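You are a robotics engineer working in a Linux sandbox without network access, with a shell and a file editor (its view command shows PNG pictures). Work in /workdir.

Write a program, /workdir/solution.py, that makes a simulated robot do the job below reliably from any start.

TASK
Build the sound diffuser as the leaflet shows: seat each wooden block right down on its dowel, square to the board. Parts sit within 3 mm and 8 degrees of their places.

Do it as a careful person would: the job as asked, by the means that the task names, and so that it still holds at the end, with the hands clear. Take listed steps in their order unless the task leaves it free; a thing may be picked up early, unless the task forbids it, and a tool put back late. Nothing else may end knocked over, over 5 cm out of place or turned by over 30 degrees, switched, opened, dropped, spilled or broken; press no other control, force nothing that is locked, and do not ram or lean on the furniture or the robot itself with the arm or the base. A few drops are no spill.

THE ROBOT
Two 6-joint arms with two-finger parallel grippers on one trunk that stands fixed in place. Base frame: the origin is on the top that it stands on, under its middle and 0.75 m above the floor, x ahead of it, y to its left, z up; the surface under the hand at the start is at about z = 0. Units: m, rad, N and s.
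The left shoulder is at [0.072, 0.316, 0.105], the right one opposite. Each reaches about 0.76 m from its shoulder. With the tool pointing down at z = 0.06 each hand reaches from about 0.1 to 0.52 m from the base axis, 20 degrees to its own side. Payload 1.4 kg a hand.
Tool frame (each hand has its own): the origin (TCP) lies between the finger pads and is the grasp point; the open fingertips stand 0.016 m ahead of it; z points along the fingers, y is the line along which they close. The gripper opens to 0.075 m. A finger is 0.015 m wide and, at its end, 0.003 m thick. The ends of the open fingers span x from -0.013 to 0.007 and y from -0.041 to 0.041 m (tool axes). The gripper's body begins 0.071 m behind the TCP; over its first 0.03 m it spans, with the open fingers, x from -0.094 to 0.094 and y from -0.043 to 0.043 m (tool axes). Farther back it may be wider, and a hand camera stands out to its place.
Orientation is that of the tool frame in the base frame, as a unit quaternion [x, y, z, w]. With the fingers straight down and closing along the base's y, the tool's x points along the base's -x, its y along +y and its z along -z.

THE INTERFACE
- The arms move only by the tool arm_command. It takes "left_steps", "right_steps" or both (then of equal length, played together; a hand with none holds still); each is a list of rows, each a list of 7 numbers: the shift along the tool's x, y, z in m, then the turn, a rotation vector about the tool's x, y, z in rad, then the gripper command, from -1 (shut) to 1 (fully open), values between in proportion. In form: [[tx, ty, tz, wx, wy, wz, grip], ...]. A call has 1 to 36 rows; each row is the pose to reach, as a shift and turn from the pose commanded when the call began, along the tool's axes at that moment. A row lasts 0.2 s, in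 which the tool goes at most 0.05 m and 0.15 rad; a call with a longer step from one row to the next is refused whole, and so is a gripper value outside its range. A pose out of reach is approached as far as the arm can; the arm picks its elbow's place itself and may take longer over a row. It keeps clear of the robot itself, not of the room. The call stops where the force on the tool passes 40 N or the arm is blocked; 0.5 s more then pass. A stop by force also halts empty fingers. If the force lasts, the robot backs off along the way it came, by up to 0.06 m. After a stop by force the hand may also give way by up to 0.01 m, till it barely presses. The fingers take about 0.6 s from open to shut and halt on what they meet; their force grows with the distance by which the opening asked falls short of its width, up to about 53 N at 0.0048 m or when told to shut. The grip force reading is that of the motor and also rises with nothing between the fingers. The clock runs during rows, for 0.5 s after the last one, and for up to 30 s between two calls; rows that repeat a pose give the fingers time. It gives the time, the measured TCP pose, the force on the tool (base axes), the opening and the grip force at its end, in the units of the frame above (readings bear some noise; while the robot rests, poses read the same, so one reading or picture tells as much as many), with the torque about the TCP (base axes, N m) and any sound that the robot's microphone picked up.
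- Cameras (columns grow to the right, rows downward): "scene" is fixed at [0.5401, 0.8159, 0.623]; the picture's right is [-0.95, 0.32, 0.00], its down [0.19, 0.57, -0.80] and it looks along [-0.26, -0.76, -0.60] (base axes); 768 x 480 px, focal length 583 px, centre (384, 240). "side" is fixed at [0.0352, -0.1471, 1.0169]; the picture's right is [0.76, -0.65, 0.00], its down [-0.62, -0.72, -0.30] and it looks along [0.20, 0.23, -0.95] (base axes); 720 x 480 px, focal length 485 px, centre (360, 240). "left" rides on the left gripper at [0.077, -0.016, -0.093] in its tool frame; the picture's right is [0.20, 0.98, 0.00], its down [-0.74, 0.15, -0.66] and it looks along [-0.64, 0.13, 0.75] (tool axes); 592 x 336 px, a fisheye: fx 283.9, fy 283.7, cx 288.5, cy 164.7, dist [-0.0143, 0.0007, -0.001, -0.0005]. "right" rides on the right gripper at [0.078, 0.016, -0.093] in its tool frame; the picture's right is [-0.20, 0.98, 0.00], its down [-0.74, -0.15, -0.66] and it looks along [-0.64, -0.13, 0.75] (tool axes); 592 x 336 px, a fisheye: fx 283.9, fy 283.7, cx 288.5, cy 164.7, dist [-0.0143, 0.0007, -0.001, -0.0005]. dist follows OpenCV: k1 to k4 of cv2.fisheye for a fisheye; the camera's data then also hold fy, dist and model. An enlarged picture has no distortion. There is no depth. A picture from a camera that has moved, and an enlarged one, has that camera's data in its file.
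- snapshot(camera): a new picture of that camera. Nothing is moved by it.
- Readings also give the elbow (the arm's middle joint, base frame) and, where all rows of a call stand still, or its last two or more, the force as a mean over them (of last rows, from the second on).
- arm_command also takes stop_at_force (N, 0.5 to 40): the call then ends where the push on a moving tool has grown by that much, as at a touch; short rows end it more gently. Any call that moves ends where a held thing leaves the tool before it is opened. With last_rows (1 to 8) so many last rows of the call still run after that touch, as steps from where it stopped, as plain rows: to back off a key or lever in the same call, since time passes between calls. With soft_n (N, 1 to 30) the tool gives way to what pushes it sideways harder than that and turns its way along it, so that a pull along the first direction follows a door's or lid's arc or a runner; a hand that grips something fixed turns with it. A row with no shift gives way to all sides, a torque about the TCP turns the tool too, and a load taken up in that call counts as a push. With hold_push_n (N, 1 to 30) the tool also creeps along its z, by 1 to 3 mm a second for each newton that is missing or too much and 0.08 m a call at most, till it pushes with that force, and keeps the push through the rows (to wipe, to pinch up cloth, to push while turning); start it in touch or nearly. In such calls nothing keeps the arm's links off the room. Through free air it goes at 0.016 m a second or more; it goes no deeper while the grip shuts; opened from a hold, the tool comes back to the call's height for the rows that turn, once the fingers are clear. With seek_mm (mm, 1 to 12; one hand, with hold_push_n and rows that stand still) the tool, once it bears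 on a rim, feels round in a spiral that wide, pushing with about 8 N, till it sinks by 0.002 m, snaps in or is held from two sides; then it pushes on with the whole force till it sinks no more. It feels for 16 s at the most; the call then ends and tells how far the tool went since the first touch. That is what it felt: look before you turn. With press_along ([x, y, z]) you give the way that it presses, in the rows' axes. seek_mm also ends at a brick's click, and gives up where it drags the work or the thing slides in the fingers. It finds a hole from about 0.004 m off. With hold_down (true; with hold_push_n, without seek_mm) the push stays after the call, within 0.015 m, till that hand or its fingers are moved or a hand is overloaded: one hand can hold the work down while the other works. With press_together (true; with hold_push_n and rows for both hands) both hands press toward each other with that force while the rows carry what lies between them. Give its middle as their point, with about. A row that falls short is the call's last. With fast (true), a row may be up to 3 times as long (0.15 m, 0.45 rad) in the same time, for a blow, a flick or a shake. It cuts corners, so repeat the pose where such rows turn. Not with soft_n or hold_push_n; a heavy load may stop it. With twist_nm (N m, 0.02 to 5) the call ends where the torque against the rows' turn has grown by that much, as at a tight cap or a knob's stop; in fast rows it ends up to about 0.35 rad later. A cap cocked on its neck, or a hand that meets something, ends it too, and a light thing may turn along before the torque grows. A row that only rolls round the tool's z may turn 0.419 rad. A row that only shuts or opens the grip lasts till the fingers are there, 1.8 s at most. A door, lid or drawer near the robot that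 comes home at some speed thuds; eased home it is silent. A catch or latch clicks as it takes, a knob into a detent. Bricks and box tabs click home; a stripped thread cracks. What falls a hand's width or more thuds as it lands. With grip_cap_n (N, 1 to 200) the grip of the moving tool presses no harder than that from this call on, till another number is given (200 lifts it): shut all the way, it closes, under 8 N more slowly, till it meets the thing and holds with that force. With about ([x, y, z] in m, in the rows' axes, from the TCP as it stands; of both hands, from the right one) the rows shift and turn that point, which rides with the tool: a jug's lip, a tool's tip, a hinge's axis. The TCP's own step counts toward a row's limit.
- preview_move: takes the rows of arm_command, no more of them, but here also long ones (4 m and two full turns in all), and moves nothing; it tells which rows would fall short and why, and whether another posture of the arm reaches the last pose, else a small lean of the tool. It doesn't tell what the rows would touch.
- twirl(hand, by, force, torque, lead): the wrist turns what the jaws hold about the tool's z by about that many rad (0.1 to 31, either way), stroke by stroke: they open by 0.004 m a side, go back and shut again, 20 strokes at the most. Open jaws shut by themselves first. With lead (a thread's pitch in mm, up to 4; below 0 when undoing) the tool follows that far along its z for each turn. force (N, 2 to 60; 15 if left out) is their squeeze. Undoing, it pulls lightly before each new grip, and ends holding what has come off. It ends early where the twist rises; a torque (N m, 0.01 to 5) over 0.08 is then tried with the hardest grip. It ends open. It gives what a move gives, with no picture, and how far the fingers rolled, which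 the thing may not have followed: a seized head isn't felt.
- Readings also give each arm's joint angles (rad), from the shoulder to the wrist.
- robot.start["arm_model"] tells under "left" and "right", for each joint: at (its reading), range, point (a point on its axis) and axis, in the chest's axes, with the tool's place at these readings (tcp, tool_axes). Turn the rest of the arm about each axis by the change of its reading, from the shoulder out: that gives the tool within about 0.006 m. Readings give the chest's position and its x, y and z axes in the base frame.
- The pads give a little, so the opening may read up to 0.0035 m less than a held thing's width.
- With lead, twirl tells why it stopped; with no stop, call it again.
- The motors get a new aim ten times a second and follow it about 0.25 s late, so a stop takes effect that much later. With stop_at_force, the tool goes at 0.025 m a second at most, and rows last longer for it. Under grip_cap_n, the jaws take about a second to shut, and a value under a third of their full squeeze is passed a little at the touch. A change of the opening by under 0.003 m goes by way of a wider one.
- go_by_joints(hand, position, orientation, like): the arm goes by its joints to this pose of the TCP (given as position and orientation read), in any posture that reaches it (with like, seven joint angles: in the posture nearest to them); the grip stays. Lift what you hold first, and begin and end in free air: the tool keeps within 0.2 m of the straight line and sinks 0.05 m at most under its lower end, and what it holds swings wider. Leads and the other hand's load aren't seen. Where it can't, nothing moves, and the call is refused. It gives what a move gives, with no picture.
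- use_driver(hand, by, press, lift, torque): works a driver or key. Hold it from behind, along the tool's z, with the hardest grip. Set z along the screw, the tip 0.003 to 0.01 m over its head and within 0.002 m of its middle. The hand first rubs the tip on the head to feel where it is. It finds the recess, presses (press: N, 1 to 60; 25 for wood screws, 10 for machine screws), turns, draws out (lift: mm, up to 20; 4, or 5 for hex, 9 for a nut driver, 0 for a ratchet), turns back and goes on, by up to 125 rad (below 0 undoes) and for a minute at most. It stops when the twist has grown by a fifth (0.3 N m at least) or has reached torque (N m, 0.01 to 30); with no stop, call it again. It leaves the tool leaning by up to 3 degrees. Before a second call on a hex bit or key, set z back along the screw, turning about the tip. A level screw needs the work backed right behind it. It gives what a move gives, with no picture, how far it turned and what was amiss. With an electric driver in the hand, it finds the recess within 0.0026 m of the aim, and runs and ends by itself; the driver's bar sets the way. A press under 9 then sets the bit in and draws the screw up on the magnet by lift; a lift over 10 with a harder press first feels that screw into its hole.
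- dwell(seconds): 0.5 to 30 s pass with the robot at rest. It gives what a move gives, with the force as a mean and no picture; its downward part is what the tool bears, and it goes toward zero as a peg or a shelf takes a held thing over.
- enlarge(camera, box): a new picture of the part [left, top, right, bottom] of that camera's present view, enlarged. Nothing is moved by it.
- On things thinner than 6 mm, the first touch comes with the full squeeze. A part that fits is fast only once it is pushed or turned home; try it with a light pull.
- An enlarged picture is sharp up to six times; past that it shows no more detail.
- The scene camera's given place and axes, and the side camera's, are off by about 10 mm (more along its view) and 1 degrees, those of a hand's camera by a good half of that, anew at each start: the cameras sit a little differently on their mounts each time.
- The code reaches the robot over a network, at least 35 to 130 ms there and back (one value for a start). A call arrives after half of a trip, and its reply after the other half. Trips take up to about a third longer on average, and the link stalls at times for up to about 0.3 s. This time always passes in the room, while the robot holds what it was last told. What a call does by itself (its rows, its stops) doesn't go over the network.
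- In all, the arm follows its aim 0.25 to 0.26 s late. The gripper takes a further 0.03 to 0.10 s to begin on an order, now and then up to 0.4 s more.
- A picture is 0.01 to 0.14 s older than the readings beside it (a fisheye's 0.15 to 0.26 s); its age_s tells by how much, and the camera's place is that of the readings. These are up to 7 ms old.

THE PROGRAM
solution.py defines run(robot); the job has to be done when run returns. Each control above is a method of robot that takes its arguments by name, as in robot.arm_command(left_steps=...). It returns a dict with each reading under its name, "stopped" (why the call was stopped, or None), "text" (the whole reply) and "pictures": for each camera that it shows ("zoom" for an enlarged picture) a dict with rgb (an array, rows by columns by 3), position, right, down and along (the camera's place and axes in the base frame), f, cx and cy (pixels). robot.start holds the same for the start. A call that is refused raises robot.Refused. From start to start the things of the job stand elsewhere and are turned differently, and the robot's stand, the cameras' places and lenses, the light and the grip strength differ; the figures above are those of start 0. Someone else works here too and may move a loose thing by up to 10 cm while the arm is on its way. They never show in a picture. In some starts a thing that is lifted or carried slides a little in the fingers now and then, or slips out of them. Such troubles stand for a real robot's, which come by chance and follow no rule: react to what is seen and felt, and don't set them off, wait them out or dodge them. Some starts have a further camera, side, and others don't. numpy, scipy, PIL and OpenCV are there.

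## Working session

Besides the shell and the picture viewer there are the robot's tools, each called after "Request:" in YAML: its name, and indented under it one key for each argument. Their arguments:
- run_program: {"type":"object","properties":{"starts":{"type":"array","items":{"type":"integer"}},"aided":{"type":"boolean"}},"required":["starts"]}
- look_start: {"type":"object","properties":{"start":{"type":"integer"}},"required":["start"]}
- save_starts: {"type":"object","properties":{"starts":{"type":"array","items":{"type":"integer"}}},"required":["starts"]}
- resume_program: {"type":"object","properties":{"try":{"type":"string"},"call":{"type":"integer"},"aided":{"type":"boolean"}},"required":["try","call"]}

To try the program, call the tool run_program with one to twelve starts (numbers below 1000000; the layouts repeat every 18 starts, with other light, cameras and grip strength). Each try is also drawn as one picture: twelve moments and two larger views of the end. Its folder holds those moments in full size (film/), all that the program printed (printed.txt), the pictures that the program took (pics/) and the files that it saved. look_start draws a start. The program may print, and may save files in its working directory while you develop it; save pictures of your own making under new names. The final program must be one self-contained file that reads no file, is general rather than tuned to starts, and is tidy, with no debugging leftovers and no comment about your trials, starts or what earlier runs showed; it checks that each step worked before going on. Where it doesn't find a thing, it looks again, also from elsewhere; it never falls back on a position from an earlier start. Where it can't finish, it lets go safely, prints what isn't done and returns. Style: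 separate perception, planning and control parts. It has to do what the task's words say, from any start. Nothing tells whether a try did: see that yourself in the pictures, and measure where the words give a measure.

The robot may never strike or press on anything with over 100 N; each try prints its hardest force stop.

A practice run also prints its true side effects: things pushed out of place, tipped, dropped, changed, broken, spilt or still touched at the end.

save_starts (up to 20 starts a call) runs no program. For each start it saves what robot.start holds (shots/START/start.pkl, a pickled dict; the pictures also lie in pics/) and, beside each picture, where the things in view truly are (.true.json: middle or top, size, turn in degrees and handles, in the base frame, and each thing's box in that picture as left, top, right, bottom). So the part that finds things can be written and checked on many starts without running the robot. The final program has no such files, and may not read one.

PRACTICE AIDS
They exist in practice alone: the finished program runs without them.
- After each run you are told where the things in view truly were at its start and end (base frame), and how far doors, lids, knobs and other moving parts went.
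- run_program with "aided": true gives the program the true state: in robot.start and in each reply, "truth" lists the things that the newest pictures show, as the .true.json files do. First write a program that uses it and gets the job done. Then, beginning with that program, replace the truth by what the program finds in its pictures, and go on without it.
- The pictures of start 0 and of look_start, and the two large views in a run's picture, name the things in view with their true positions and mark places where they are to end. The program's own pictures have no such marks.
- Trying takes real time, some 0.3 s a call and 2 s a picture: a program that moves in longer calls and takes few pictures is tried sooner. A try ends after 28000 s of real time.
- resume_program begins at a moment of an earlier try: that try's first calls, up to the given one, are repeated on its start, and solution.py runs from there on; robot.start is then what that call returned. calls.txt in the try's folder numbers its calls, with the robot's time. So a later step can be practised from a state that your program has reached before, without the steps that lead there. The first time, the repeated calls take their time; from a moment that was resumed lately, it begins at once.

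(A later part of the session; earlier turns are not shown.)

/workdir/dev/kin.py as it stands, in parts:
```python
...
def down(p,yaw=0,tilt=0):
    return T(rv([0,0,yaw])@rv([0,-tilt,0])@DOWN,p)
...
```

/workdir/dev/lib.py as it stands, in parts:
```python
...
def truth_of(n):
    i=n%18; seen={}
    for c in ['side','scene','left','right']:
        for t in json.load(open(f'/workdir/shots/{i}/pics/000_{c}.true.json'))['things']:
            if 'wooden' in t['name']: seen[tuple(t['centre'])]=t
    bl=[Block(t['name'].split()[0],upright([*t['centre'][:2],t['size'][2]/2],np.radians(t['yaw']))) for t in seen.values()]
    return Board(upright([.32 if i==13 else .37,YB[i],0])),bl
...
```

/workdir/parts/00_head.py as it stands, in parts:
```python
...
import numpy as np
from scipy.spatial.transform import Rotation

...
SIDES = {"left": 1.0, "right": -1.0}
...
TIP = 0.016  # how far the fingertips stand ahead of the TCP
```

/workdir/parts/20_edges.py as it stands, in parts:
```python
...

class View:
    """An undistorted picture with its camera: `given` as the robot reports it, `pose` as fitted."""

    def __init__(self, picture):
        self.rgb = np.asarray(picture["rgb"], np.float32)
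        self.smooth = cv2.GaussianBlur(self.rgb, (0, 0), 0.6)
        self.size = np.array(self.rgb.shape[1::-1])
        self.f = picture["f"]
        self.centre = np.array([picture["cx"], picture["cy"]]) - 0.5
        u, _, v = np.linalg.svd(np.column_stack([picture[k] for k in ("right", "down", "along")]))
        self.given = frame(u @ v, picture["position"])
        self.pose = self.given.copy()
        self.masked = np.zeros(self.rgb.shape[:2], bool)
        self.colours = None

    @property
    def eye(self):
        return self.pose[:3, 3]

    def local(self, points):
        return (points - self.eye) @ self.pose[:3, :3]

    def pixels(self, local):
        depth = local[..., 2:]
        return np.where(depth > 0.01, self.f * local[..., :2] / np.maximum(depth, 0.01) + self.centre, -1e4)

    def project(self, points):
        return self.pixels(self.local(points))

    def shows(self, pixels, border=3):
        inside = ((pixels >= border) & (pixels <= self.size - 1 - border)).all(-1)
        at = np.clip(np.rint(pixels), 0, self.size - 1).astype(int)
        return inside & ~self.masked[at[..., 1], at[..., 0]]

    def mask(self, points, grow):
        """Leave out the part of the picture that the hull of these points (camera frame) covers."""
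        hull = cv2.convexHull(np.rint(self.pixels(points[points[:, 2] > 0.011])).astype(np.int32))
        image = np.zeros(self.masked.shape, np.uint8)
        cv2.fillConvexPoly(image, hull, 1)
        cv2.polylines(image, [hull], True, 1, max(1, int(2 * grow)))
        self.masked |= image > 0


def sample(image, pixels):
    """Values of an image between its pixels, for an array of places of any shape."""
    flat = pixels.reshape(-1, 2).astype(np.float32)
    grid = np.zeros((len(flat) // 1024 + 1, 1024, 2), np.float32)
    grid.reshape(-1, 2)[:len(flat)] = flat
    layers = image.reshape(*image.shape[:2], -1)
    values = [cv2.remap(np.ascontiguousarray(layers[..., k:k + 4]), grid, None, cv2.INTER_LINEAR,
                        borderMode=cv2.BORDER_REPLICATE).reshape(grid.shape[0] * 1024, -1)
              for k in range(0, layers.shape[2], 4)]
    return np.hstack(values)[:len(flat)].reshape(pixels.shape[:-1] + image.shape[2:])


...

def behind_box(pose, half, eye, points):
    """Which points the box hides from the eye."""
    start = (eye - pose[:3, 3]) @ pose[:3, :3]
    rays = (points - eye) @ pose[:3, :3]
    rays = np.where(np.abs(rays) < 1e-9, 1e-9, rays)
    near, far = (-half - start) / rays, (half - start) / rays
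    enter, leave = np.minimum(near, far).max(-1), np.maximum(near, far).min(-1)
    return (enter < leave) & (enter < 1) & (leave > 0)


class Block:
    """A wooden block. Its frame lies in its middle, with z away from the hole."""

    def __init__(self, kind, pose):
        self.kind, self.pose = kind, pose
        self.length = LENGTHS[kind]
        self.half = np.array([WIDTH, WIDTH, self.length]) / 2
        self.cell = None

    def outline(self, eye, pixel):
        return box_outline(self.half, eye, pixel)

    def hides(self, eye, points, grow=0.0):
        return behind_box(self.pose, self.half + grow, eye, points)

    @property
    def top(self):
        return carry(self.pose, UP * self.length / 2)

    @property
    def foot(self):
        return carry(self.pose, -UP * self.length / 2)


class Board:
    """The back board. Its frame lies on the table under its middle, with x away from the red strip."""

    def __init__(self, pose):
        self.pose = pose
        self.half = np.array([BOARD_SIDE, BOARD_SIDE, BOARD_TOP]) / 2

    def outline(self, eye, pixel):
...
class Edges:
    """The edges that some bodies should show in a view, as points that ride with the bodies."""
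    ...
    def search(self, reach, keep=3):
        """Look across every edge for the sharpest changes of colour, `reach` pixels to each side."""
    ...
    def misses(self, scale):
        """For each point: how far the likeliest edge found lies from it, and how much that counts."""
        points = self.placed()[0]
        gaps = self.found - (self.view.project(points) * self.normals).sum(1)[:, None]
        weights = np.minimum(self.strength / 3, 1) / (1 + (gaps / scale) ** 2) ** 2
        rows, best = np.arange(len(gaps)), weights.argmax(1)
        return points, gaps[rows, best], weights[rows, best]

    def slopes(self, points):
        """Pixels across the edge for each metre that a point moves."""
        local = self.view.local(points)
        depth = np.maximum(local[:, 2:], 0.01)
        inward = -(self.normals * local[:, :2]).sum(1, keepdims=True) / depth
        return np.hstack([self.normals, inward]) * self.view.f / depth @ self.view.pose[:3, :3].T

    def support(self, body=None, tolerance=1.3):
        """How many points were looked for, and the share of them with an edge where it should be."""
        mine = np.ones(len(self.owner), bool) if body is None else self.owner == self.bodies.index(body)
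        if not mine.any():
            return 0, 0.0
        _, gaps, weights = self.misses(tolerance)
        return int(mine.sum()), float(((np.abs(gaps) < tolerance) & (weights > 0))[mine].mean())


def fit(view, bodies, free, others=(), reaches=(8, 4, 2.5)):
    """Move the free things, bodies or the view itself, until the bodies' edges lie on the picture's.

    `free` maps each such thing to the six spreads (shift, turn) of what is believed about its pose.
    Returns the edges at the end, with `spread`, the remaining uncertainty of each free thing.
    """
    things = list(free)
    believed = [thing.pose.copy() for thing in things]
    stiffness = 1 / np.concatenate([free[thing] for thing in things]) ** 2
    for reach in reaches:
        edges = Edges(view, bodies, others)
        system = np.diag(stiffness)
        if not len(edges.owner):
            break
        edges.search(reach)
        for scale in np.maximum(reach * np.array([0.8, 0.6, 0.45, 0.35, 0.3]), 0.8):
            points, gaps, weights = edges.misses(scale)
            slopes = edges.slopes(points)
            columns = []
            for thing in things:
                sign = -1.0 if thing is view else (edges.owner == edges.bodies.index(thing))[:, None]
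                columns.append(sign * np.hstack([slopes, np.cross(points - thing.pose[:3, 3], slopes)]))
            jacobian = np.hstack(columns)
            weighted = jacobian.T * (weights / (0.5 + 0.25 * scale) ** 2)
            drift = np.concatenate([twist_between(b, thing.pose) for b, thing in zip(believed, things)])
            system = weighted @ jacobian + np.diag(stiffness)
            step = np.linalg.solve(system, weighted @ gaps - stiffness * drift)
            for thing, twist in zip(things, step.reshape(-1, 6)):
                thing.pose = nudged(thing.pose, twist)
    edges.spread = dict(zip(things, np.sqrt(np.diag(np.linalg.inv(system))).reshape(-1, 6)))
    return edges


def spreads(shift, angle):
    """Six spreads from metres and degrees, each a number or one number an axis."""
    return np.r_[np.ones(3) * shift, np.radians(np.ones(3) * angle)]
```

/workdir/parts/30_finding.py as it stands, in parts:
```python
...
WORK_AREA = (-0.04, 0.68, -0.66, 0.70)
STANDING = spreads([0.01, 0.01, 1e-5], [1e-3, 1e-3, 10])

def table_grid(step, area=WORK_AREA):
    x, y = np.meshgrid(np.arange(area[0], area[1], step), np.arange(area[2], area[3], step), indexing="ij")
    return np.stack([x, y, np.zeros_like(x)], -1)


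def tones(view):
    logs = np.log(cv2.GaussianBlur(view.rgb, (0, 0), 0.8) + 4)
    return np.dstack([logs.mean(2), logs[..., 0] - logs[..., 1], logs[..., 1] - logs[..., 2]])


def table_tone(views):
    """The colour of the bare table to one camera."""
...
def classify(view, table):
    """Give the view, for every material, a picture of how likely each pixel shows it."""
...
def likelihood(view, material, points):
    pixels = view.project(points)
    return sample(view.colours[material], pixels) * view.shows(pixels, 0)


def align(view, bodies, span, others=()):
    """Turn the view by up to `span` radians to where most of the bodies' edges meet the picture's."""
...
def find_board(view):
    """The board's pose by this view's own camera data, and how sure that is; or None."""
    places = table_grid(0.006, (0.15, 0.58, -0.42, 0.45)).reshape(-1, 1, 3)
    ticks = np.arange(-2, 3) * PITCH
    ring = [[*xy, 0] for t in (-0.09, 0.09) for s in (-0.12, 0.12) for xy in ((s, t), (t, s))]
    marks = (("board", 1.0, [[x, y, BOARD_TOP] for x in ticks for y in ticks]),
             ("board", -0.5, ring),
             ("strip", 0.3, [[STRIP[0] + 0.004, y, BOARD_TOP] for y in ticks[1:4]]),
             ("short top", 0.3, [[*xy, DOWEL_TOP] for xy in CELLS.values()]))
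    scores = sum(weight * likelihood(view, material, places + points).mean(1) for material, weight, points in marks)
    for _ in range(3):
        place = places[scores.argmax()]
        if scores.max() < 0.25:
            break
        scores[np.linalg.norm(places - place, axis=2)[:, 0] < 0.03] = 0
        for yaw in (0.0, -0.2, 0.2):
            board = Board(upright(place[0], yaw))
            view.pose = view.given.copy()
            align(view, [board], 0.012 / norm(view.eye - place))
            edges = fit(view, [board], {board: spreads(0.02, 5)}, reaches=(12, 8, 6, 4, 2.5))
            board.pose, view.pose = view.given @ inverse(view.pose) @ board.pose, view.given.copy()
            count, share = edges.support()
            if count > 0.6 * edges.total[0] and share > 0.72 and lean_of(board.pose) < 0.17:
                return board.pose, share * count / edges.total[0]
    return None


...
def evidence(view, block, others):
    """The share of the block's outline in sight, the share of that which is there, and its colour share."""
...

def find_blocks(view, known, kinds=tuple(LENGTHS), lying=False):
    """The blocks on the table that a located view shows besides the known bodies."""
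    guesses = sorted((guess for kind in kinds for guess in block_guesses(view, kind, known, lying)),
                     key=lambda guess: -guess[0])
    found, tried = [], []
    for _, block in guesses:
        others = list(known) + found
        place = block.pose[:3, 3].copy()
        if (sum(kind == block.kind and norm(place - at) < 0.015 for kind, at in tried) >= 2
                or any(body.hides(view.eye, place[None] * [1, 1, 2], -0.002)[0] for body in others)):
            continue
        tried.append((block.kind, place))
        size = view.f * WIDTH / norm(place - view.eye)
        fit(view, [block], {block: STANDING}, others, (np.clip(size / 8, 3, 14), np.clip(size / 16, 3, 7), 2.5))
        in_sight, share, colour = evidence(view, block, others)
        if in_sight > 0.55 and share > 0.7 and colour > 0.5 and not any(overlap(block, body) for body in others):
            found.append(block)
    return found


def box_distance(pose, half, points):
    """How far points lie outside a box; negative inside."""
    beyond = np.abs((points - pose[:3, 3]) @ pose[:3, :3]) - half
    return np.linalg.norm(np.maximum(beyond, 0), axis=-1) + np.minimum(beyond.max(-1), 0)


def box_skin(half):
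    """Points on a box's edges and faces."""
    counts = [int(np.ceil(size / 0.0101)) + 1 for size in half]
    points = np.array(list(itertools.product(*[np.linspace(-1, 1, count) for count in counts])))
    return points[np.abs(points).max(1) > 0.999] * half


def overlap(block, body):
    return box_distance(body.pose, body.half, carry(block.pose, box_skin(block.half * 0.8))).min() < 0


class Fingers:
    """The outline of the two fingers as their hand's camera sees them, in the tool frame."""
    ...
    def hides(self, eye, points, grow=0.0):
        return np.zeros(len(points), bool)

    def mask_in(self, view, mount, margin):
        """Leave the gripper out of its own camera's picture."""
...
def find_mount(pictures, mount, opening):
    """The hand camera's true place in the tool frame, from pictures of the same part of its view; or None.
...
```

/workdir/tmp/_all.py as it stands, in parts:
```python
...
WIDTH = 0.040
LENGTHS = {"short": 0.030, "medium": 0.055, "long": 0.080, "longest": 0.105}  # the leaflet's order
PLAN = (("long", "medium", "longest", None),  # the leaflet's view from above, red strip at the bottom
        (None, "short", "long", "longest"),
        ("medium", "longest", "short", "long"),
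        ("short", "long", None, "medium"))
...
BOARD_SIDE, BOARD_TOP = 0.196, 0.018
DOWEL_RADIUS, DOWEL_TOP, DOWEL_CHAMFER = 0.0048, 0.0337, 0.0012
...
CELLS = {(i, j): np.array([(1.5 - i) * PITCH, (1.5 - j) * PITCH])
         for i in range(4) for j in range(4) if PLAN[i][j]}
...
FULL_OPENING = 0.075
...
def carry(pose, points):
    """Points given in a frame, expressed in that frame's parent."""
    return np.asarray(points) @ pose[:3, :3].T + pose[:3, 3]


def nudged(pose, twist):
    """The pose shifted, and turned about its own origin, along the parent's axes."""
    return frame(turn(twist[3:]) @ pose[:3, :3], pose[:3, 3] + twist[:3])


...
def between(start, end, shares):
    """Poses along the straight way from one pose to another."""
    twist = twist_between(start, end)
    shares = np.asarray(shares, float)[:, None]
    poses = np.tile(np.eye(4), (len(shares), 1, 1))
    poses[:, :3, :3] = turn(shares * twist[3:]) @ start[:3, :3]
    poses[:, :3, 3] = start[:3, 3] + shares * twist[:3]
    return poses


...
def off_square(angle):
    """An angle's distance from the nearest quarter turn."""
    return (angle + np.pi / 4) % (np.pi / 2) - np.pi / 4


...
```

View /workdir/tmp/a.png

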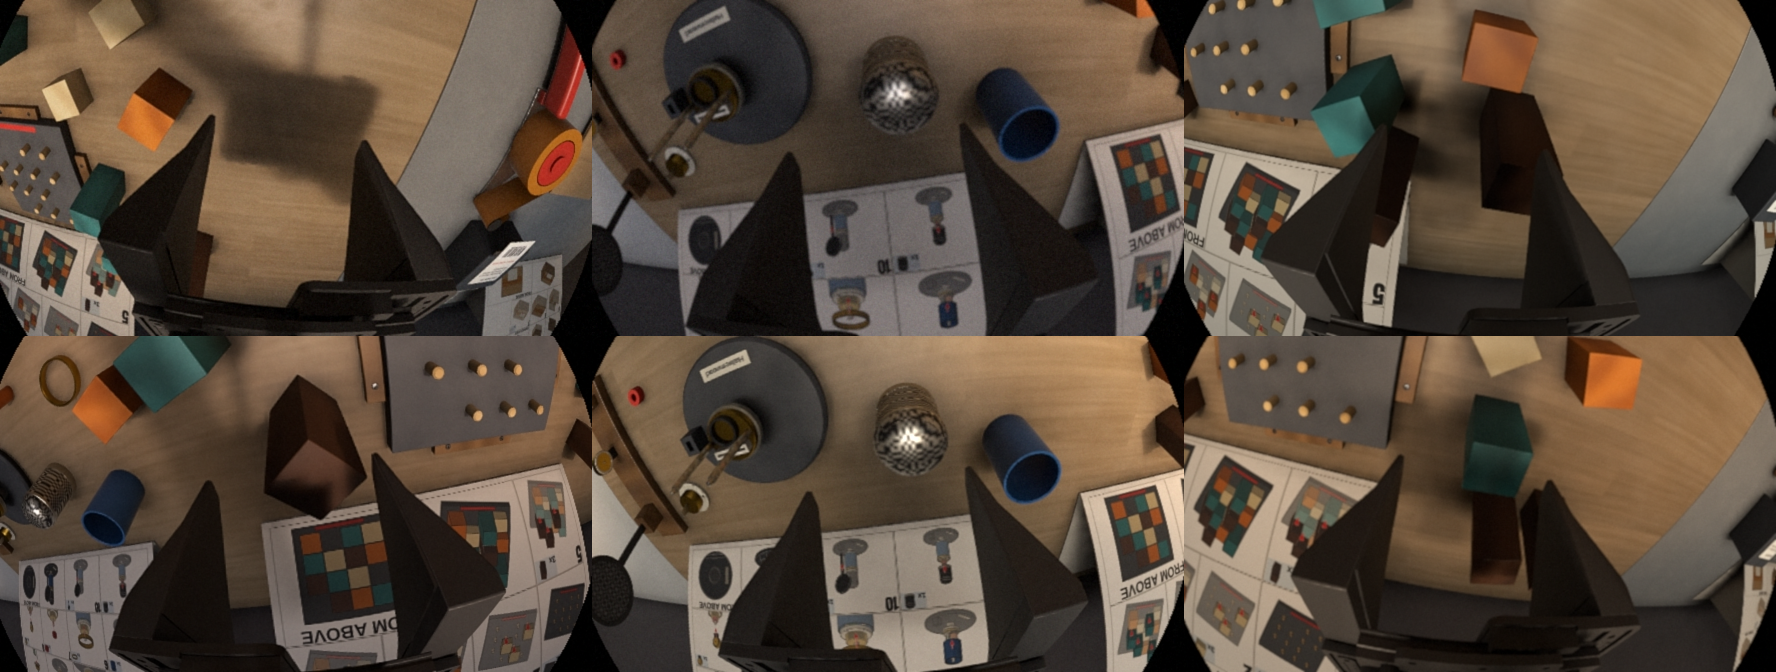

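```bash
cd /workdir && git init -q 2>/dev/null; printf 'runs/\nshots/\ntmp/\npics/\nstart0/\n__pycache__/\n' > .gitignore; git add -A >/dev/null 2>&1; git -c user.name=a -c user.email=a@b commit -qm "perception draft" 2>&1 | tail -1
cat > parts/10_geometry.py <<'E'


# ======================================================================================
# Geometry. Most of these take one pose or an array of poses.
# ======================================================================================

UP = np.array([0.0, 0.0, 1.0])


def turn(vector):
    return Rotation.from_rotvec(np.array(vector, float)).as_matrix()


def turn_of(matrix):
    return Rotation.from_matrix(np.array(matrix[..., :3, :3])).as_rotvec()


def transposed(matrix):
    return np.swapaxes(matrix, -1, -2)


def frame(rotation=np.eye(3), position=(0, 0, 0)):
    pose = np.zeros(np.broadcast_shapes(np.shape(rotation)[:-2], np.shape(position)[:-1]) + (4, 4))
    pose[..., :3, :3], pose[..., :3, 3], pose[..., 3, 3] = rotation, position, 1
    return pose


def frame_of(axes, position):
    """A pose from three axes that are given to a few digits only."""
    u, _, v = np.linalg.svd(np.column_stack(axes))
    return frame(u @ v, position)


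def upright(position, yaw=0.0):
    return frame(turn(UP * yaw), position)


def inverse(pose):
    back = transposed(pose[..., :3, :3])
    return frame(back, -(back @ pose[..., :3, 3:])[..., 0])


def carry(pose, points):
    """Points given in a frame, expressed in that frame's parent."""
    origin = pose[:3, 3] if pose.ndim == 2 else pose[:, None, :3, 3]
    return np.asarray(points) @ transposed(pose[..., :3, :3]) + origin


def nudged(pose, twist):
    """The pose shifted, and turned about its own origin, along the parent's axes."""
    return frame(turn(twist[..., 3:]) @ pose[..., :3, :3], pose[..., :3, 3] + twist[..., :3])


def shifted(pose, shift):
    return frame(pose[..., :3, :3], pose[..., :3, 3] + shift)


def twist_between(start, end):
    rotation = end[..., :3, :3] @ transposed(start[..., :3, :3])
    return np.concatenate([end[..., :3, 3] - start[..., :3, 3], turn_of(rotation)], -1)


def between(start, end, shares):
    """Poses along the straight way from one pose to another."""
    return nudged(start, np.outer(shares, twist_between(start, end)))


def lever(offset):
    """What a twist about one point of a body comes to about a point this far from it."""
    matrix = np.eye(6)
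    matrix[:3, 3:] = np.cross(np.eye(3), offset).T
    return matrix


def doubt(shift, angle):
    """The covariance of a pose from spreads in metres and degrees, each one number or one an axis."""
    return np.diag(np.r_[np.ones(3) * shift, np.radians(np.ones(3) * angle)] ** 2)


def unit(vectors):
    return vectors / np.maximum(np.linalg.norm(vectors, axis=-1, keepdims=True), 1e-12)


def norm(vector):
    return float(np.linalg.norm(vector))


def yaw_of(pose):
    return float(np.arctan2(pose[1, 0], pose[0, 0]))


def lean_of(pose):
    return float(np.arccos(np.clip(pose[2, 2], -1, 1)))


def off_square(angle):
    """An angle's distance from the nearest quarter turn."""
    return (angle + np.pi / 4) % (np.pi / 2) - np.pi / 4


def box_distance(pose, half, points):
    """How far points lie outside a box; negative inside."""
    beyond = np.abs((points - pose[:3, 3]) @ pose[:3, :3]) - half
    return np.linalg.norm(np.maximum(beyond, 0), axis=-1) + np.minimum(beyond.max(-1), 0)


def box_skin(half):
    """Points on a box's edges and faces."""
    counts = [int(np.ceil(size / 0.0101)) + 1 for size in half]
    points = np.array(list(itertools.product(*[np.linspace(-1, 1, count) for count in counts])))
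    return points[np.abs(points).max(1) > 0.999] * half


def box_corners(half):
    return np.array(list(itertools.product((-1, 1), repeat=3))) * half


def behind_box(pose, half, eye, points):
    """Which points the box hides from the eye."""
    start = (eye - pose[:3, 3]) @ pose[:3, :3]
    rays = (points - eye) @ pose[:3, :3]
    rays = np.where(np.abs(rays) < 1e-9, 1e-9, rays)
    near, far = (-half - start) / rays, (half - start) / rays
    enter, leave = np.minimum(near, far).max(-1), np.maximum(near, far).min(-1)
    return (enter < leave) & (enter < 1) & (leave > 0)
E
python3 - <<'E'
import re
p='/workdir/parts/20_edges.py'; s=open(p).read()
a=s.index('class View:'); b=s.index('def sample(')
s=s[:a]+'''class View:
    """A picture with its camera, whose pose is `given` as the robot reports it and `pose` as fitted."""

    FISHEYE_RIM = 1.05  # radians from the axis; farther out the picture is black

    def __init__(self, picture):
        self.picture = picture
        self.rgb = np.asarray(picture["rgb"], np.float32)
        self.smooth = cv2.GaussianBlur(self.rgb, (0, 0), 0.6)
        self.size = np.array(self.rgb.shape[1::-1])
        self.f = picture["f"]
        self.focal = np.array([self.f, picture.get("fy", self.f)])
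        self.centre = np.array([picture["cx"], picture["cy"]]) - 0.5
        self.fisheye = np.r_[picture["dist"][::-1], 1] if picture.get("model") == "fisheye" else None
        self.given = frame_of([picture[axis] for axis in ("right", "down", "along")], picture["position"])
        self.pose = self.given.copy()
        self.masked = np.zeros(self.rgb.shape[:2], bool)
        if self.fisheye is not None:
            rows, columns = np.indices(self.masked.shape)
            self.masked = np.hypot(columns - self.centre[0], rows - self.centre[1]) > self.FISHEYE_RIM * self.f
        self.colours = None

    @property
    def eye(self):
        return self.pose[:3, 3]

    def local(self, points):
        return (points - self.eye) @ self.pose[:3, :3]

    def pixels(self, local):
        depth = local[..., 2:]
        scale = 1 / np.maximum(depth, 0.005)
        if self.fisheye is not None:
            radius = np.maximum(np.linalg.norm(local[..., :2], axis=-1, keepdims=True), 1e-9)
            angle = np.minimum(np.arctan2(radius, depth), 1.5)
            scale = angle * np.polyval(self.fisheye, angle ** 2) / radius
        return np.where(depth > 0.005, self.focal * local[..., :2] * scale + self.centre, -1e4)

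    def project(self, points):
        return self.pixels(self.local(points))

    def shows(self, pixels, border=3):
        inside = ((pixels >= border) & (pixels <= self.size - 1 - border)).all(-1)
        at = np.clip(np.rint(pixels), 0, self.size - 1).astype(int)
        return inside & ~self.masked[at[..., 1], at[..., 0]]

    def mask(self, corners, grow):
        """Leave out what the hull of these points (camera frame) covers, and `grow` pixels round it."""
        shares = np.linspace(0, 1, 5)[:, None, None, None]
        points = (shares * corners + (1 - shares) * corners[:, None]).reshape(-1, 3)
        hull = cv2.convexHull(np.rint(self.pixels(points[points[:, 2] > 0.006])).astype(np.int32))
        image = np.zeros(self.masked.shape, np.uint8)
        cv2.fillConvexPoly(image, hull, 1)
        cv2.polylines(image, [hull], True, 1, max(1, int(2 * grow)))
        self.masked |= image > 0

    def mask_balls(self, balls, grow):
        """Leave out what these balls (x, y, z, radius) cover when grown by so many metres."""
        image = np.zeros(self.masked.shape, np.uint8)
        for local, radius in zip(self.local(balls[:, :3]), balls[:, 3] + grow):
            if local[2] > 0.05:
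                middle = np.rint(self.pixels(local)).astype(int)
                cv2.circle(image, middle.tolist(), int(self.f * radius / local[2]), 1, -1)
        self.masked |= image > 0


'''+s[b:]
a=s.index('def behind_box('); b=s.index('class Block:')
s=s[:a]+s[b:]
a=s.index('    def slopes('); b=s.index('    def support(')
s=s[:a]+'''    def slopes(self, points):
        """Pixels across the edge for each metre that a point moves."""
        moved = self.view.project(points + 1e-5 * np.eye(3)[:, None]) - self.view.project(points)
        return (moved * self.normals).sum(2).T / 1e-5

'''+s[b:]
a=s.index('def fit(')
s=s[:a]+'''def fit(view, bodies, free, others=(), reaches=(8, 4, 2.5)):
    """Move the free things, bodies or the view itself, until the bodies' edges lie on the picture's.

    `free` maps each such thing to the covariance of what is believed about its pose. Returns the
    edges at the end, with `doubts`, the covariance that remains for each free thing.
    """
    things = list(free)
    believed = np.array([thing.pose for thing in things])
    system = stiffness = block_diag(*[np.linalg.inv(free[thing]) for thing in things])
    for reach in reaches:
        edges = Edges(view, bodies, others)
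        if not len(edges.owner):
            break
        edges.search(reach)
        for scale in np.maximum(reach * np.array([0.8, 0.6, 0.45, 0.35, 0.3]), 0.8):
            points, gaps, weights = edges.misses(scale)
            slopes = edges.slopes(points)
            columns = []
            for thing in things:
                sign = -1.0 if thing is view else (edges.owner == edges.bodies.index(thing))[:, None]
                columns.append(sign * np.hstack([slopes, np.cross(points - thing.pose[:3, 3], slopes)]))
            jacobian = np.hstack(columns)
            weighted = jacobian.T * (weights / (0.7 + 0.25 * scale) ** 2)
            drift = twist_between(believed, np.array([thing.pose for thing in things])).ravel()
            system = weighted @ jacobian + stiffness
            step = np.linalg.solve(system, weighted @ gaps - stiffness @ drift)
            for thing, twist in zip(things, step.reshape(-1, 6)):
                thing.pose = nudged(thing.pose, twist)
    remaining = np.linalg.inv(system)
    edges.doubts = {thing: remaining[6 * k:6 * k + 6, 6 * k:6 * k + 6] for k, thing in enumerate(things)}
    return edges
'''
open(p,'w').write(s)
p='/workdir/parts/30_finding.py'; s=open(p).read()
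s=s.replace('spreads(','doubt(')
a=s.index('def box_distance('); b=s.index('def overlap(')
s=s[:a]+s[b:]
open(p,'w').write(s)
p='/workdir/parts/00_head.py'; s=open(p).read()
s=s.replace('from scipy.spatial','from scipy import ndimage\nfrom scipy.linalg import block_diag\nfrom scipy.sparse.csgraph import dijkstra\nfrom scipy.spatial')
open(p,'w').write(s)
E
cat > parts/25_arm_model.py <<'E'


# ======================================================================================
# The arms as models: joints, shape, and how the true tool differs from the one that is read
# ======================================================================================


class Linkage:
    """The six joints of one arm: a turret, three joints in an upright plane, a swivel and a roll."""

    MOVING = [0, 1, 3, 4, 5, 6]

    def __init__(self, model, chest):
        self.rest = np.array(model["at"])[self.MOVING]
        self.limits = np.array(model["range"])[self.MOVING]
        self.points = carry(chest, np.array(model["point"])[self.MOVING])
        self.axes = unit(np.array(model["axis"])[self.MOVING] @ chest[:3, :3].T)
        self.tool = chest @ frame_of(model["tool_axes"], model["tcp"])
        wrist = self.points[5] + self.axes[5] * ((self.points[4] - self.points[5]) @ self.axes[5])
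        self.wrist = carry(inverse(self.tool), wrist)
        self.base = self.points[0, :2]
        self.shoulder = np.array([norm(self.points[1, :2] - self.base), self.points[1, 2]])
        self.links = np.linalg.norm(np.diff([*self.points[1:4], wrist], axis=0), axis=1)
        at_rest = self.bends(self.tool)
        self.signs = np.sign(self.bends(self.forward(self.rest + 0.01)[0][0]) - at_rest)
        self.zeros = self.rest - self.signs * at_rest

    def forward(self, angles):
        """For each row of angles: the tool's pose, and a point on each joint's axis and that axis."""
        moved = frame(position=np.zeros((len(np.atleast_2d(angles)), 3)))
        points, axes = [], []
        for point, axis, change in zip(self.points, self.axes, np.atleast_2d(angles - self.rest).T):
            points.append(moved[:, :3, :3] @ point + moved[:, :3, 3])
            axes.append(moved[:, :3, :3] @ axis)
            rotation = turn(np.outer(change, axis))
            moved = moved @ frame(rotation, point - rotation @ point)
        return moved @ self.tool, np.stack(points, 1), np.stack(axes, 1)

    def bends(self, tools):
        """The joints' geometric angles; the elbow's is zero where the tool is out of reach."""
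        upper, fore, hand = self.links
        x, y, z = (tools[..., :3, k] for k in range(3))
        wrist = tools[..., :3, 3] + tools[..., :3, :3] @ self.wrist
        away = wrist[..., :2] - self.base
        turret = np.arctan2(away[..., 1], away[..., 0])
        cos, sin = np.cos(turret), np.sin(turret)
        pitch = np.arctan2(z[..., 0] * cos + z[..., 1] * sin, z[..., 2]) % (2 * np.pi)
        swivel = np.arcsin(np.clip(z[..., 1] * cos - z[..., 0] * sin, -1, 1))
        out = np.linalg.norm(away, axis=-1) - hand * np.sin(pitch) - self.shoulder[0]
        up = wrist[..., 2] - hand * np.cos(pitch) - self.shoulder[1]
        elbow = np.arccos(np.clip((out ** 2 + up ** 2 - upper ** 2 - fore ** 2) / (2 * upper * fore), -1, 1))
        shoulder = np.arctan2(out, up) - np.arctan2(fore * np.sin(elbow), upper + fore * np.cos(elbow))
        pivot = np.stack([np.cos(pitch) * cos, np.cos(pitch) * sin, -np.sin(pitch)], -1)
        roll = np.arctan2((pivot * y).sum(-1), (pivot * x).sum(-1))
        return np.stack([turret, shoulder, elbow, pitch - shoulder - elbow, swivel, roll], -1)

    def solve(self, tools):
        return self.bends(tools) * self.signs + self.zeros

    def slack(self, angles):
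        """How many radians a posture is from the nearest end of a joint, or from a stretched elbow."""
        ends = np.minimum(angles - self.limits[:, 0], self.limits[:, 1] - angles).min(-1)
        bends = (angles - self.zeros) * self.signs
        return np.minimum(ends, np.minimum((bends[..., 2] - 0.3) / 2, 1.2 - np.abs(bends[..., 4])))


def gripper_balls(opening, side):
    """Balls (x, y, z, radius) in the tool frame that cover the fingers, the gripper and its camera."""
    balls = []
    for z in (0.014, 0.008, 0.0, -0.01, -0.022, -0.036, -0.052, -0.068):
        radius = np.interp(z, (-0.07, -0.04, -0.012, TIP), (0.031, 0.019, 0.0074, 0.004)) / 2
        ends = -0.004 - 0.84 * (TIP - z) + radius, 0.0065 - radius
        for x in np.linspace(*ends, 2 + int((ends[1] - ends[0]) / (0.008 + 1.5 * radius))):
            balls += [(x, sign * (opening / 2 + radius), z, radius) for sign in (-1, 1)]
    balls += [(x, y, -0.087, 0.017) for x in (-0.078, -0.05, -0.023, 0.004) for y in (-0.04, -0.014, 0.014, 0.04)]
    balls += [(x, -0.01 * side, -0.12, 0.014) for x in (0.01, 0.035, 0.06)]
    balls += [(0.089, -0.017 * side, -0.112, 0.027), (-0.044, 0, -0.13, 0.042), (-0.044, 0, -0.18, 0.06)]
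    return np.array(balls)


def balls_along(starts, ends, count, radius):
    points = starts[:, None] + np.linspace(0, 1, count)[:, None] * (ends - starts)[:, None]
    return np.concatenate([points, np.full(points.shape[:2] + (1,), radius)], -1)


class Calibration:
    """Learns from located pictures where the tool truly is when the joints read given angles.

    The difference is put down to offsets and sag of the joints, to the place of the arm's base and of
    the camera, and to a small remainder that holds only near the last picture.
    """

    SPREADS = np.r_[np.radians([1.2, 1.2, 1.2, 3, 3, 3]), np.radians([2, 2, 3, 3]),
                    [0.01] * 3, np.radians([1] * 3), [0.0015] * 3, np.radians([0.7] * 3),
                    [0.0008] * 3, np.radians([0.2] * 3)]
    PICTURE_NOISE = doubt(0.0003, 0.08)

    def __init__(self, linkage):
        self.linkage = linkage
        self.causes = np.zeros(len(self.SPREADS))
        self.covariance = np.diag(self.SPREADS ** 2)
        self.last_angles = linkage.rest

    def effects(self, angles):
        """For each row of angles: the tool's twist for a unit of each cause."""
        tools, points, axes = self.linkage.forward(angles)
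        tcp = tools[:, None, :3, 3]
        base_axes, tool_axes = np.broadcast_to(np.eye(3), (len(tools), 3, 3)), transposed(tools[:, :3, :3])

        def slide(along):
            return np.concatenate([along, 0 * along], -1)

        def swing(about, at):
            return np.concatenate([np.cross(about, tcp - at), about], -1)

        joints = swing(axes, points)
        sag = joints[:, 1:5] * joints[:, 1:5, 2:3]
        return transposed(np.concatenate([joints, sag, slide(base_axes), swing(base_axes, points[:, :1]),
                                          slide(tool_axes), swing(tool_axes, tcp),
                                          slide(base_axes), swing(base_axes, tcp)], 1))

    def error(self, angles):
        return (self.effects(angles) @ self.causes).reshape(np.shape(angles))

    def true(self, read):
        return nudged(read, self.error(self.linkage.solve(read)))

    def read(self, true):
        """What has to be read for the tool to be truly there."""
        read = true
        for _ in range(3):
            read = nudged(true, -self.error(self.linkage.solve(read)))
        return read

    def arrive(self, angles):
        """Let the remainder fade with the way from the last picture, and give the tool's covariance."""
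        kept = np.exp(-norm(angles - self.last_angles) / 0.8 - 0.05)
        fade = np.r_[np.ones(len(self.causes) - 6), [kept] * 6]
        self.causes *= fade
        self.covariance = self.covariance * np.outer(fade, fade) + np.diag((1 - fade ** 2) * self.SPREADS ** 2)
        self.last_angles = angles
        effects = self.effects(angles)[0]
        return effects @ self.covariance @ effects.T + self.PICTURE_NOISE

    def learn(self, before, after, twist):
        """Take in that a picture moved the tool by this twist and narrowed its covariance."""
        gain = self.covariance @ self.effects(self.last_angles)[0].T @ np.linalg.inv(before)
        self.causes += gain @ twist
        self.covariance -= gain @ (before - after) @ gain.T
E
python3 - <<'E'
import sys; sys.path.insert(0,'/workdir/dev')
from lib import *
s,log=pickle.load(open('/workdir/runs/006_start21/log.pkl','rb'))
for h in SIDES:
    L=Linkage(s['arm_model'][h],frame_of(s['chest axes'],s['chest position']))
    print(L.signs,L.zeros,L.links,L.wrist,L.limits.T)
    R=[l['read'] for l in log if l['cam']==h]
    P=frame(Rotation.from_quat([r[h+'_orientation'] for r in R]).as_matrix(),[r[h+'_position'] for r in R])
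    q=L.solve(P); Q=np.array([r[h+'_joint angles'] for r in R])[:,L.MOVING]
    print(abs(q-Q).max(0), abs(twist_between(L.forward(q)[0],P)).max(0)*1000,L.slack(q).min())
print(len(gripper_balls(.05,1)))
r=np.array([.1,.2,.3]); w=np.array([0,0,0,.01,.02,-.03]); print(lever(r)@w,np.cross(w[3:],r))
E
```

```text
bash: line 37: git: command not found
[-1.  1.  1.  1.  1.  1.] [ 0.     0.     0.24  -0.24   1.571 -0.   ] [0.264 0.252 0.074] [-0.044  0.    -0.166] [[-2.583 -1.536  0.035 -1.536  0.035 -2.059]
 [ 3.019  2.059  3.054  1.536  3.107  2.059]]
[0.002 0.002 0.003 0.004 0.003 0.003] [0.01  0.016 0.044 0.042 0.046 0.023] 0.10899506688614657
[ 1.  1.  1.  1. -1. -1.] [ 0.    -0.     0.241 -0.24   1.571  0.   ] [0.264 0.252 0.074] [-0.044 -0.    -0.166] [[-2.583 -1.536  0.035 -1.536  0.035 -2.059]
 [ 3.019  2.059  3.054  1.536  3.107  2.059]]
[0.003 0.002 0.003 0.002 0.003 0.002] [0.014 0.015 0.031 0.061 0.071 0.029] 0.09234997989680682
68
[ 0.012 -0.006  0.     0.01   0.02  -0.03 ] [ 0.012 -0.006  0.   ]
```

```bash
cd /workdir && cat > parts/35_room.py <<'E'


# ======================================================================================
# Perception: the room as a whole
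# ======================================================================================


class Clutter:
    """Whatever else stands on the table: all the space through which no camera saw the bare table."""

    STEP, HEIGHT = 0.01, 0.15

    def __init__(self):
        self.places = table_grid(self.STEP)[:, :, None] + np.outer(np.arange(0.005, self.HEIGHT + 0.06, self.STEP), UP)
        self.free = self.places[..., 2] > self.HEIGHT
        self.field = None
        self.settle([])

    def carve(self, view):
        bare = cv2.erode(cv2.blur(view.colours["table"], (3, 3)), np.ones((3, 3)))
        pixels = view.project(self.places)
        self.free |= (sample(bare, pixels) > 0.5) & view.shows(pixels, 1)

    def settle(self, bodies):
        """Leave out the known bodies and what would float, and measure the distances to the rest."""
        for body in bodies:
            near = box_distance(body.pose, body.half, self.places[:, :, 1]) < body.surround
            self.free |= near[..., None]
        standing = np.logical_and.accumulate(~self.free, axis=2)
        standing = ndimage.binary_opening(standing, np.ones((2, 2, 1), bool))
        self.field = (ndimage.distance_transform_edt(~standing) - ndimage.distance_transform_edt(standing)) * self.STEP

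    def distance(self, points):
        at = (points - self.places[0, 0, 0]) / self.STEP
        above = np.maximum(points[..., 2] - self.places[0, 0, -1, 2], 0)
        return ndimage.map_coordinates(self.field, np.moveaxis(at, -1, 0), order=1, mode="nearest") + above


class Room:
    """The board and the blocks that no hand holds, kept up to date from pictures."""

    SUREST = doubt([0.0003, 0.0003, 0.0002], [0.2, 0.2, 0.3])

    def __init__(self):
        self.board, self.blocks, self.clutter = None, [], Clutter()

    def bodies(self, *without):
        return [body for body in [self.board, *self.blocks] if body is not None and body not in without]

    def loose(self, kind=None):
        return [block for block in self.blocks if block.cell is None and kind in (None, block.kind)]

    def seated(self):
        return {block.cell: block for block in self.blocks if block.cell is not None}

    def locate(self, view, covariance, believed=None, reaches=(12, 7, 4, 2.5)):
        """Fit a view to the room, and the blocks with it. Gives the view's covariance, or None."""
        blocks = [block for block in self.blocks if not block.lost and view.shows(view.project(block.skin)).any()]
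        former = {thing: thing.pose for thing in [view, *blocks]}
        free = {view: covariance, **{block: block.doubt for block in blocks}}
        edges = fit(view, [self.board, *blocks], free, reaches=reaches, believed={view: believed})
        confirmed = 0
        for body in edges.bodies:
            count, share = edges.support(body)
            confirmed += count * (share > 0.6)
            if body is not self.board and (count < 8 or share <= 0.6):
                body.pose = former.pop(body)
        if confirmed < 12 or confirmed < 0.35 * len(edges.owner):
            for thing, pose in former.items():
                thing.pose = pose
            return None
        for block in blocks:
            if block in former:
                block.doubt = np.diag(np.minimum(np.diag(block.doubt), np.diag(edges.doubts[block] + self.SUREST)))
        return edges.doubts[view]

    def review(self, view):
        """Mark the blocks that a located view should show and does not, and look in it for all such."""
        for block in self.blocks:
            if view.f * WIDTH / norm(block.pose[:3, 3] - view.eye) > 16:
                in_sight, share, colour = evidence(view, block, self.bodies(block))
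                if in_sight > 0.4 and share > 0.7 and colour > 0.4:
                    block.lost = False
                elif in_sight > 0.4 and (share < 0.4 or colour < 0.15):
                    block.lost = True
        lost = [block for block in self.blocks if block.lost]
        if lost:
            for block in find_blocks(view, self.bodies(*lost), {block.kind for block in lost}):
                same = [other for other in lost if other.kind == block.kind and other.lost]
                if same:
                    was = min(same, key=lambda other: norm(other.pose[:3, 3] - block.pose[:3, 3]))
                    was.pose, was.doubt, was.lost, was.cell = block.pose, block.doubt, False, None

    def missing(self):
        """The kinds of which fewer blocks are known than the leaflet uses."""
        known = [block.kind for block in self.blocks]
        return [kind for kind in LENGTHS if known.count(kind) < sum(row.count(kind) for row in PLAN)]

    def collect(self, views):
        """Find the blocks in located views, and keep those that the views together bear out best."""
        for view in views:
            self.blocks += find_blocks(view, self.bodies())
        for _ in range(2):
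            for view in views:
                self.locate(view, doubt(0.002, 0.3), reaches=(6, 4, 2.5))
        credit = {block: sum(self.credit(view, block) for view in views) for block in self.blocks}
        self.blocks = []
        for block in sorted(credit, key=credit.get, reverse=True):
            if credit[block] > 0 and block.kind in self.missing():
                self.blocks.append(block)
        for view in views:
            self.clutter.carve(view)
        self.clutter.settle(self.bodies())

    def credit(self, view, block):
        in_sight, share, colour = evidence(view, block, self.bodies(block))
        return in_sight * (share + min(colour, 0.6) - 0.9) * min(1.0, view.f * WIDTH / norm(block.top - view.eye) / 30)
E
cat > parts/40_planning.py <<'E'


# ======================================================================================
# Planning: grips, ways through the room, and places to look from
# ======================================================================================

PAD = np.array([-0.001, 0.0, 0.007])  # the middle of what the pads touch, in the tool frame
PAD_DEPTH = 0.009  # so far below a block's top the fingertips stay over the next shorter kind
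TILTS = np.radians([0, 10, 18, 26, 34, 41, 47])
FINGERS_DOWN = np.diag([-1.0, 1.0, -1.0])
OPEN, AJAR = 0.058, 0.049
HOVER, LIFT = 0.05, 0.025
DOWEL_CLEAR = DOWEL_TOP - BOARD_TOP + 0.005  # so far above its seat a block passes over the dowel
MAST = ((upright([0, 0, 0.025]), np.array([0.045, 0.045, 0.025])),
        (upright([-0.03, 0, 0.3]), np.array([0.05, 0.025, 0.3])))


def pointing(position, heading, tilt):
    """The tool with its fingers down, then tilted so that their tips lead in the heading's direction."""
    return frame(turn(UP * heading) @ turn([0, -tilt, 0]) @ FINGERS_DOWN, position)


def grip_on(block, quarter, tilt):
    """The tool's pose in the block's frame."""
    return pointing(UP * (block.length / 2 - PAD_DEPTH), quarter * np.pi / 2, tilt) @ frame(position=-PAD)


def backed(tool, distance):
    return tool @ upright(-UP * distance)


def crowding(clearance, wanted):
    return (np.maximum(wanted - clearance, 0) / wanted) ** 2


class Space:
    """The room as one arm finds it, with a given opening and load."""

    def __init__(self, room, arm, opening, load=None, grip=None, without=()):
        self.room, self.arm = room, arm
        self.shape = gripper_balls(opening, SIDES[arm.side])
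        if load is not None:
            skin = carry(inverse(grip), box_skin(load.half))
            self.shape = np.vstack([self.shape, np.column_stack([skin, np.zeros(len(skin))])])
        self.boxes = [body.bounds for body in room.bodies(load, *without)] + list(MAST)
        self.boxes.append((upright([*arm.linkage.base, 0.07]), np.array([0.045, 0.045, 0.07])))
        self.boxes += [(upright(ball[:3]), np.full(3, 0.8 * ball[3])) for ball in arm.other.balls() if ball[3] > 0.025]

    def clearances(self, angles):
        """For each posture: the gap to the known things and the table, and the gap to the clutter."""
        tools, joints, _ = self.arm.linkage.forward(angles)
        tools = nudged(tools, self.arm.calibration.error(angles))
        forearm = balls_along(joints[:, 2], joints[:, 3], 5, 0.045)
        points = np.concatenate([carry(tools, self.shape[:, :3]), forearm[..., :3]], 1)
        radii = np.broadcast_to(np.r_[self.shape[:, 3], forearm[0, :, 3]], points.shape[:2])
        gaps = np.minimum(points[..., 2] - radii, 0.04)
        for pose, half in self.boxes:
            reach = np.abs(pose[:3, :3]) @ half + 0.04
            near = np.ones(gaps.shape, bool)
            for axis in range(3):
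                near &= np.abs(points[..., axis] - pose[axis, 3]) < reach[axis] + radii
            if near.any():
                gaps[near] = np.minimum(gaps[near], box_distance(pose, half, points[near]) - radii[near])
        return gaps.min(1), (self.room.clutter.distance(points) - radii).min(1)

    def postures(self, tools):
        return self.arm.linkage.solve(self.arm.calibration.read(tools))

    def strain(self, tools, wanted=0.012, least=0.001):
        """How unwelcome each pose of the tool is; infinite where it cannot be taken."""
        angles = self.postures(tools.reshape(-1, 4, 4))
        slack = self.arm.linkage.slack(angles)
        strain = np.full(len(angles), np.inf)
        able = slack > 0.03
        if able.any():
            gap, clutter_gap = self.clearances(angles[able])
            strain[able] = np.where(gap < least, np.inf, 2 * crowding(slack[able], 0.15) + 2 * crowding(gap, wanted)
                                    + np.minimum(crowding(clutter_gap, 0.015), 6))
        return strain.reshape(tools.shape[:-2])

    def toll(self, start, end, length, least):
        gap, clutter_gap = self.clearances(start + np.outer(np.linspace(0, 1, int(length / 0.012) + 3), end - start))
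        if gap.min() < least:
            return np.inf
        return length * (25 * crowding(gap, 0.022).mean() + 6 * crowding(clutter_gap, 0.02).mean())

    def waypoints(self, ends):
        """Free postures above the two ends of a way, and some all round."""
        chance = np.random.default_rng(0)
        found = []
        for tool in nudged(self.arm.linkage.forward(ends)[0], self.arm.calibration.error(ends)):
            outward = unit(np.r_[tool[:2, 3] - self.arm.linkage.base, 0])
            twists = [np.r_[UP * rise, np.cross(outward, UP) * tilt]
                      for rise in (0.03, 0.06, 0.09, 0.12, 0.15) for tilt in (0, 0.25, 0.5)]
            twists += [np.r_[chance.uniform([-0.07, -0.07, 0.01], [0.07, 0.07, 0.16]),
                             np.cross(outward, UP) * chance.uniform(0, 0.6)] for _ in range(16)]
            found.append(self.postures(nudged(tool, np.array(twists))))
        found.append(self.postures(np.array([
            pointing([*self.arm.linkage.base + out * np.array([np.cos(way), np.sin(way)]), height], way, 0.65)
            for way in np.arange(-1.6, 1.7, 0.4) for out, height in ((0.24, 0.27), (0.36, 0.25))])))
        found = np.vstack(found)
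        found = found[self.arm.linkage.slack(found) > 0.04]
        return found[self.clearances(found)[0] > 0.008]

    def route(self, start, goal):
        """Postures that lead from one to the other, straight in the joints between them; or None."""
        ends = np.array([start, goal])
        least = min(0.005, self.clearances(ends)[0].min() - 0.001)
        nodes = np.vstack([ends, self.waypoints(ends)])
        lengths = np.linalg.norm((nodes[:, None] - nodes) * [0.35, 0.35, 0.3, 0.2, 0.15, 0.1], axis=2)
        costs, tried = 1.3 * lengths + 0.08, np.zeros(lengths.shape, bool)
        for attempt in range(400):
            usable = np.where(tried | (attempt % 80 < 79), costs, np.inf)
            totals, previous = dijkstra(usable, indices=1, return_predecessors=True)
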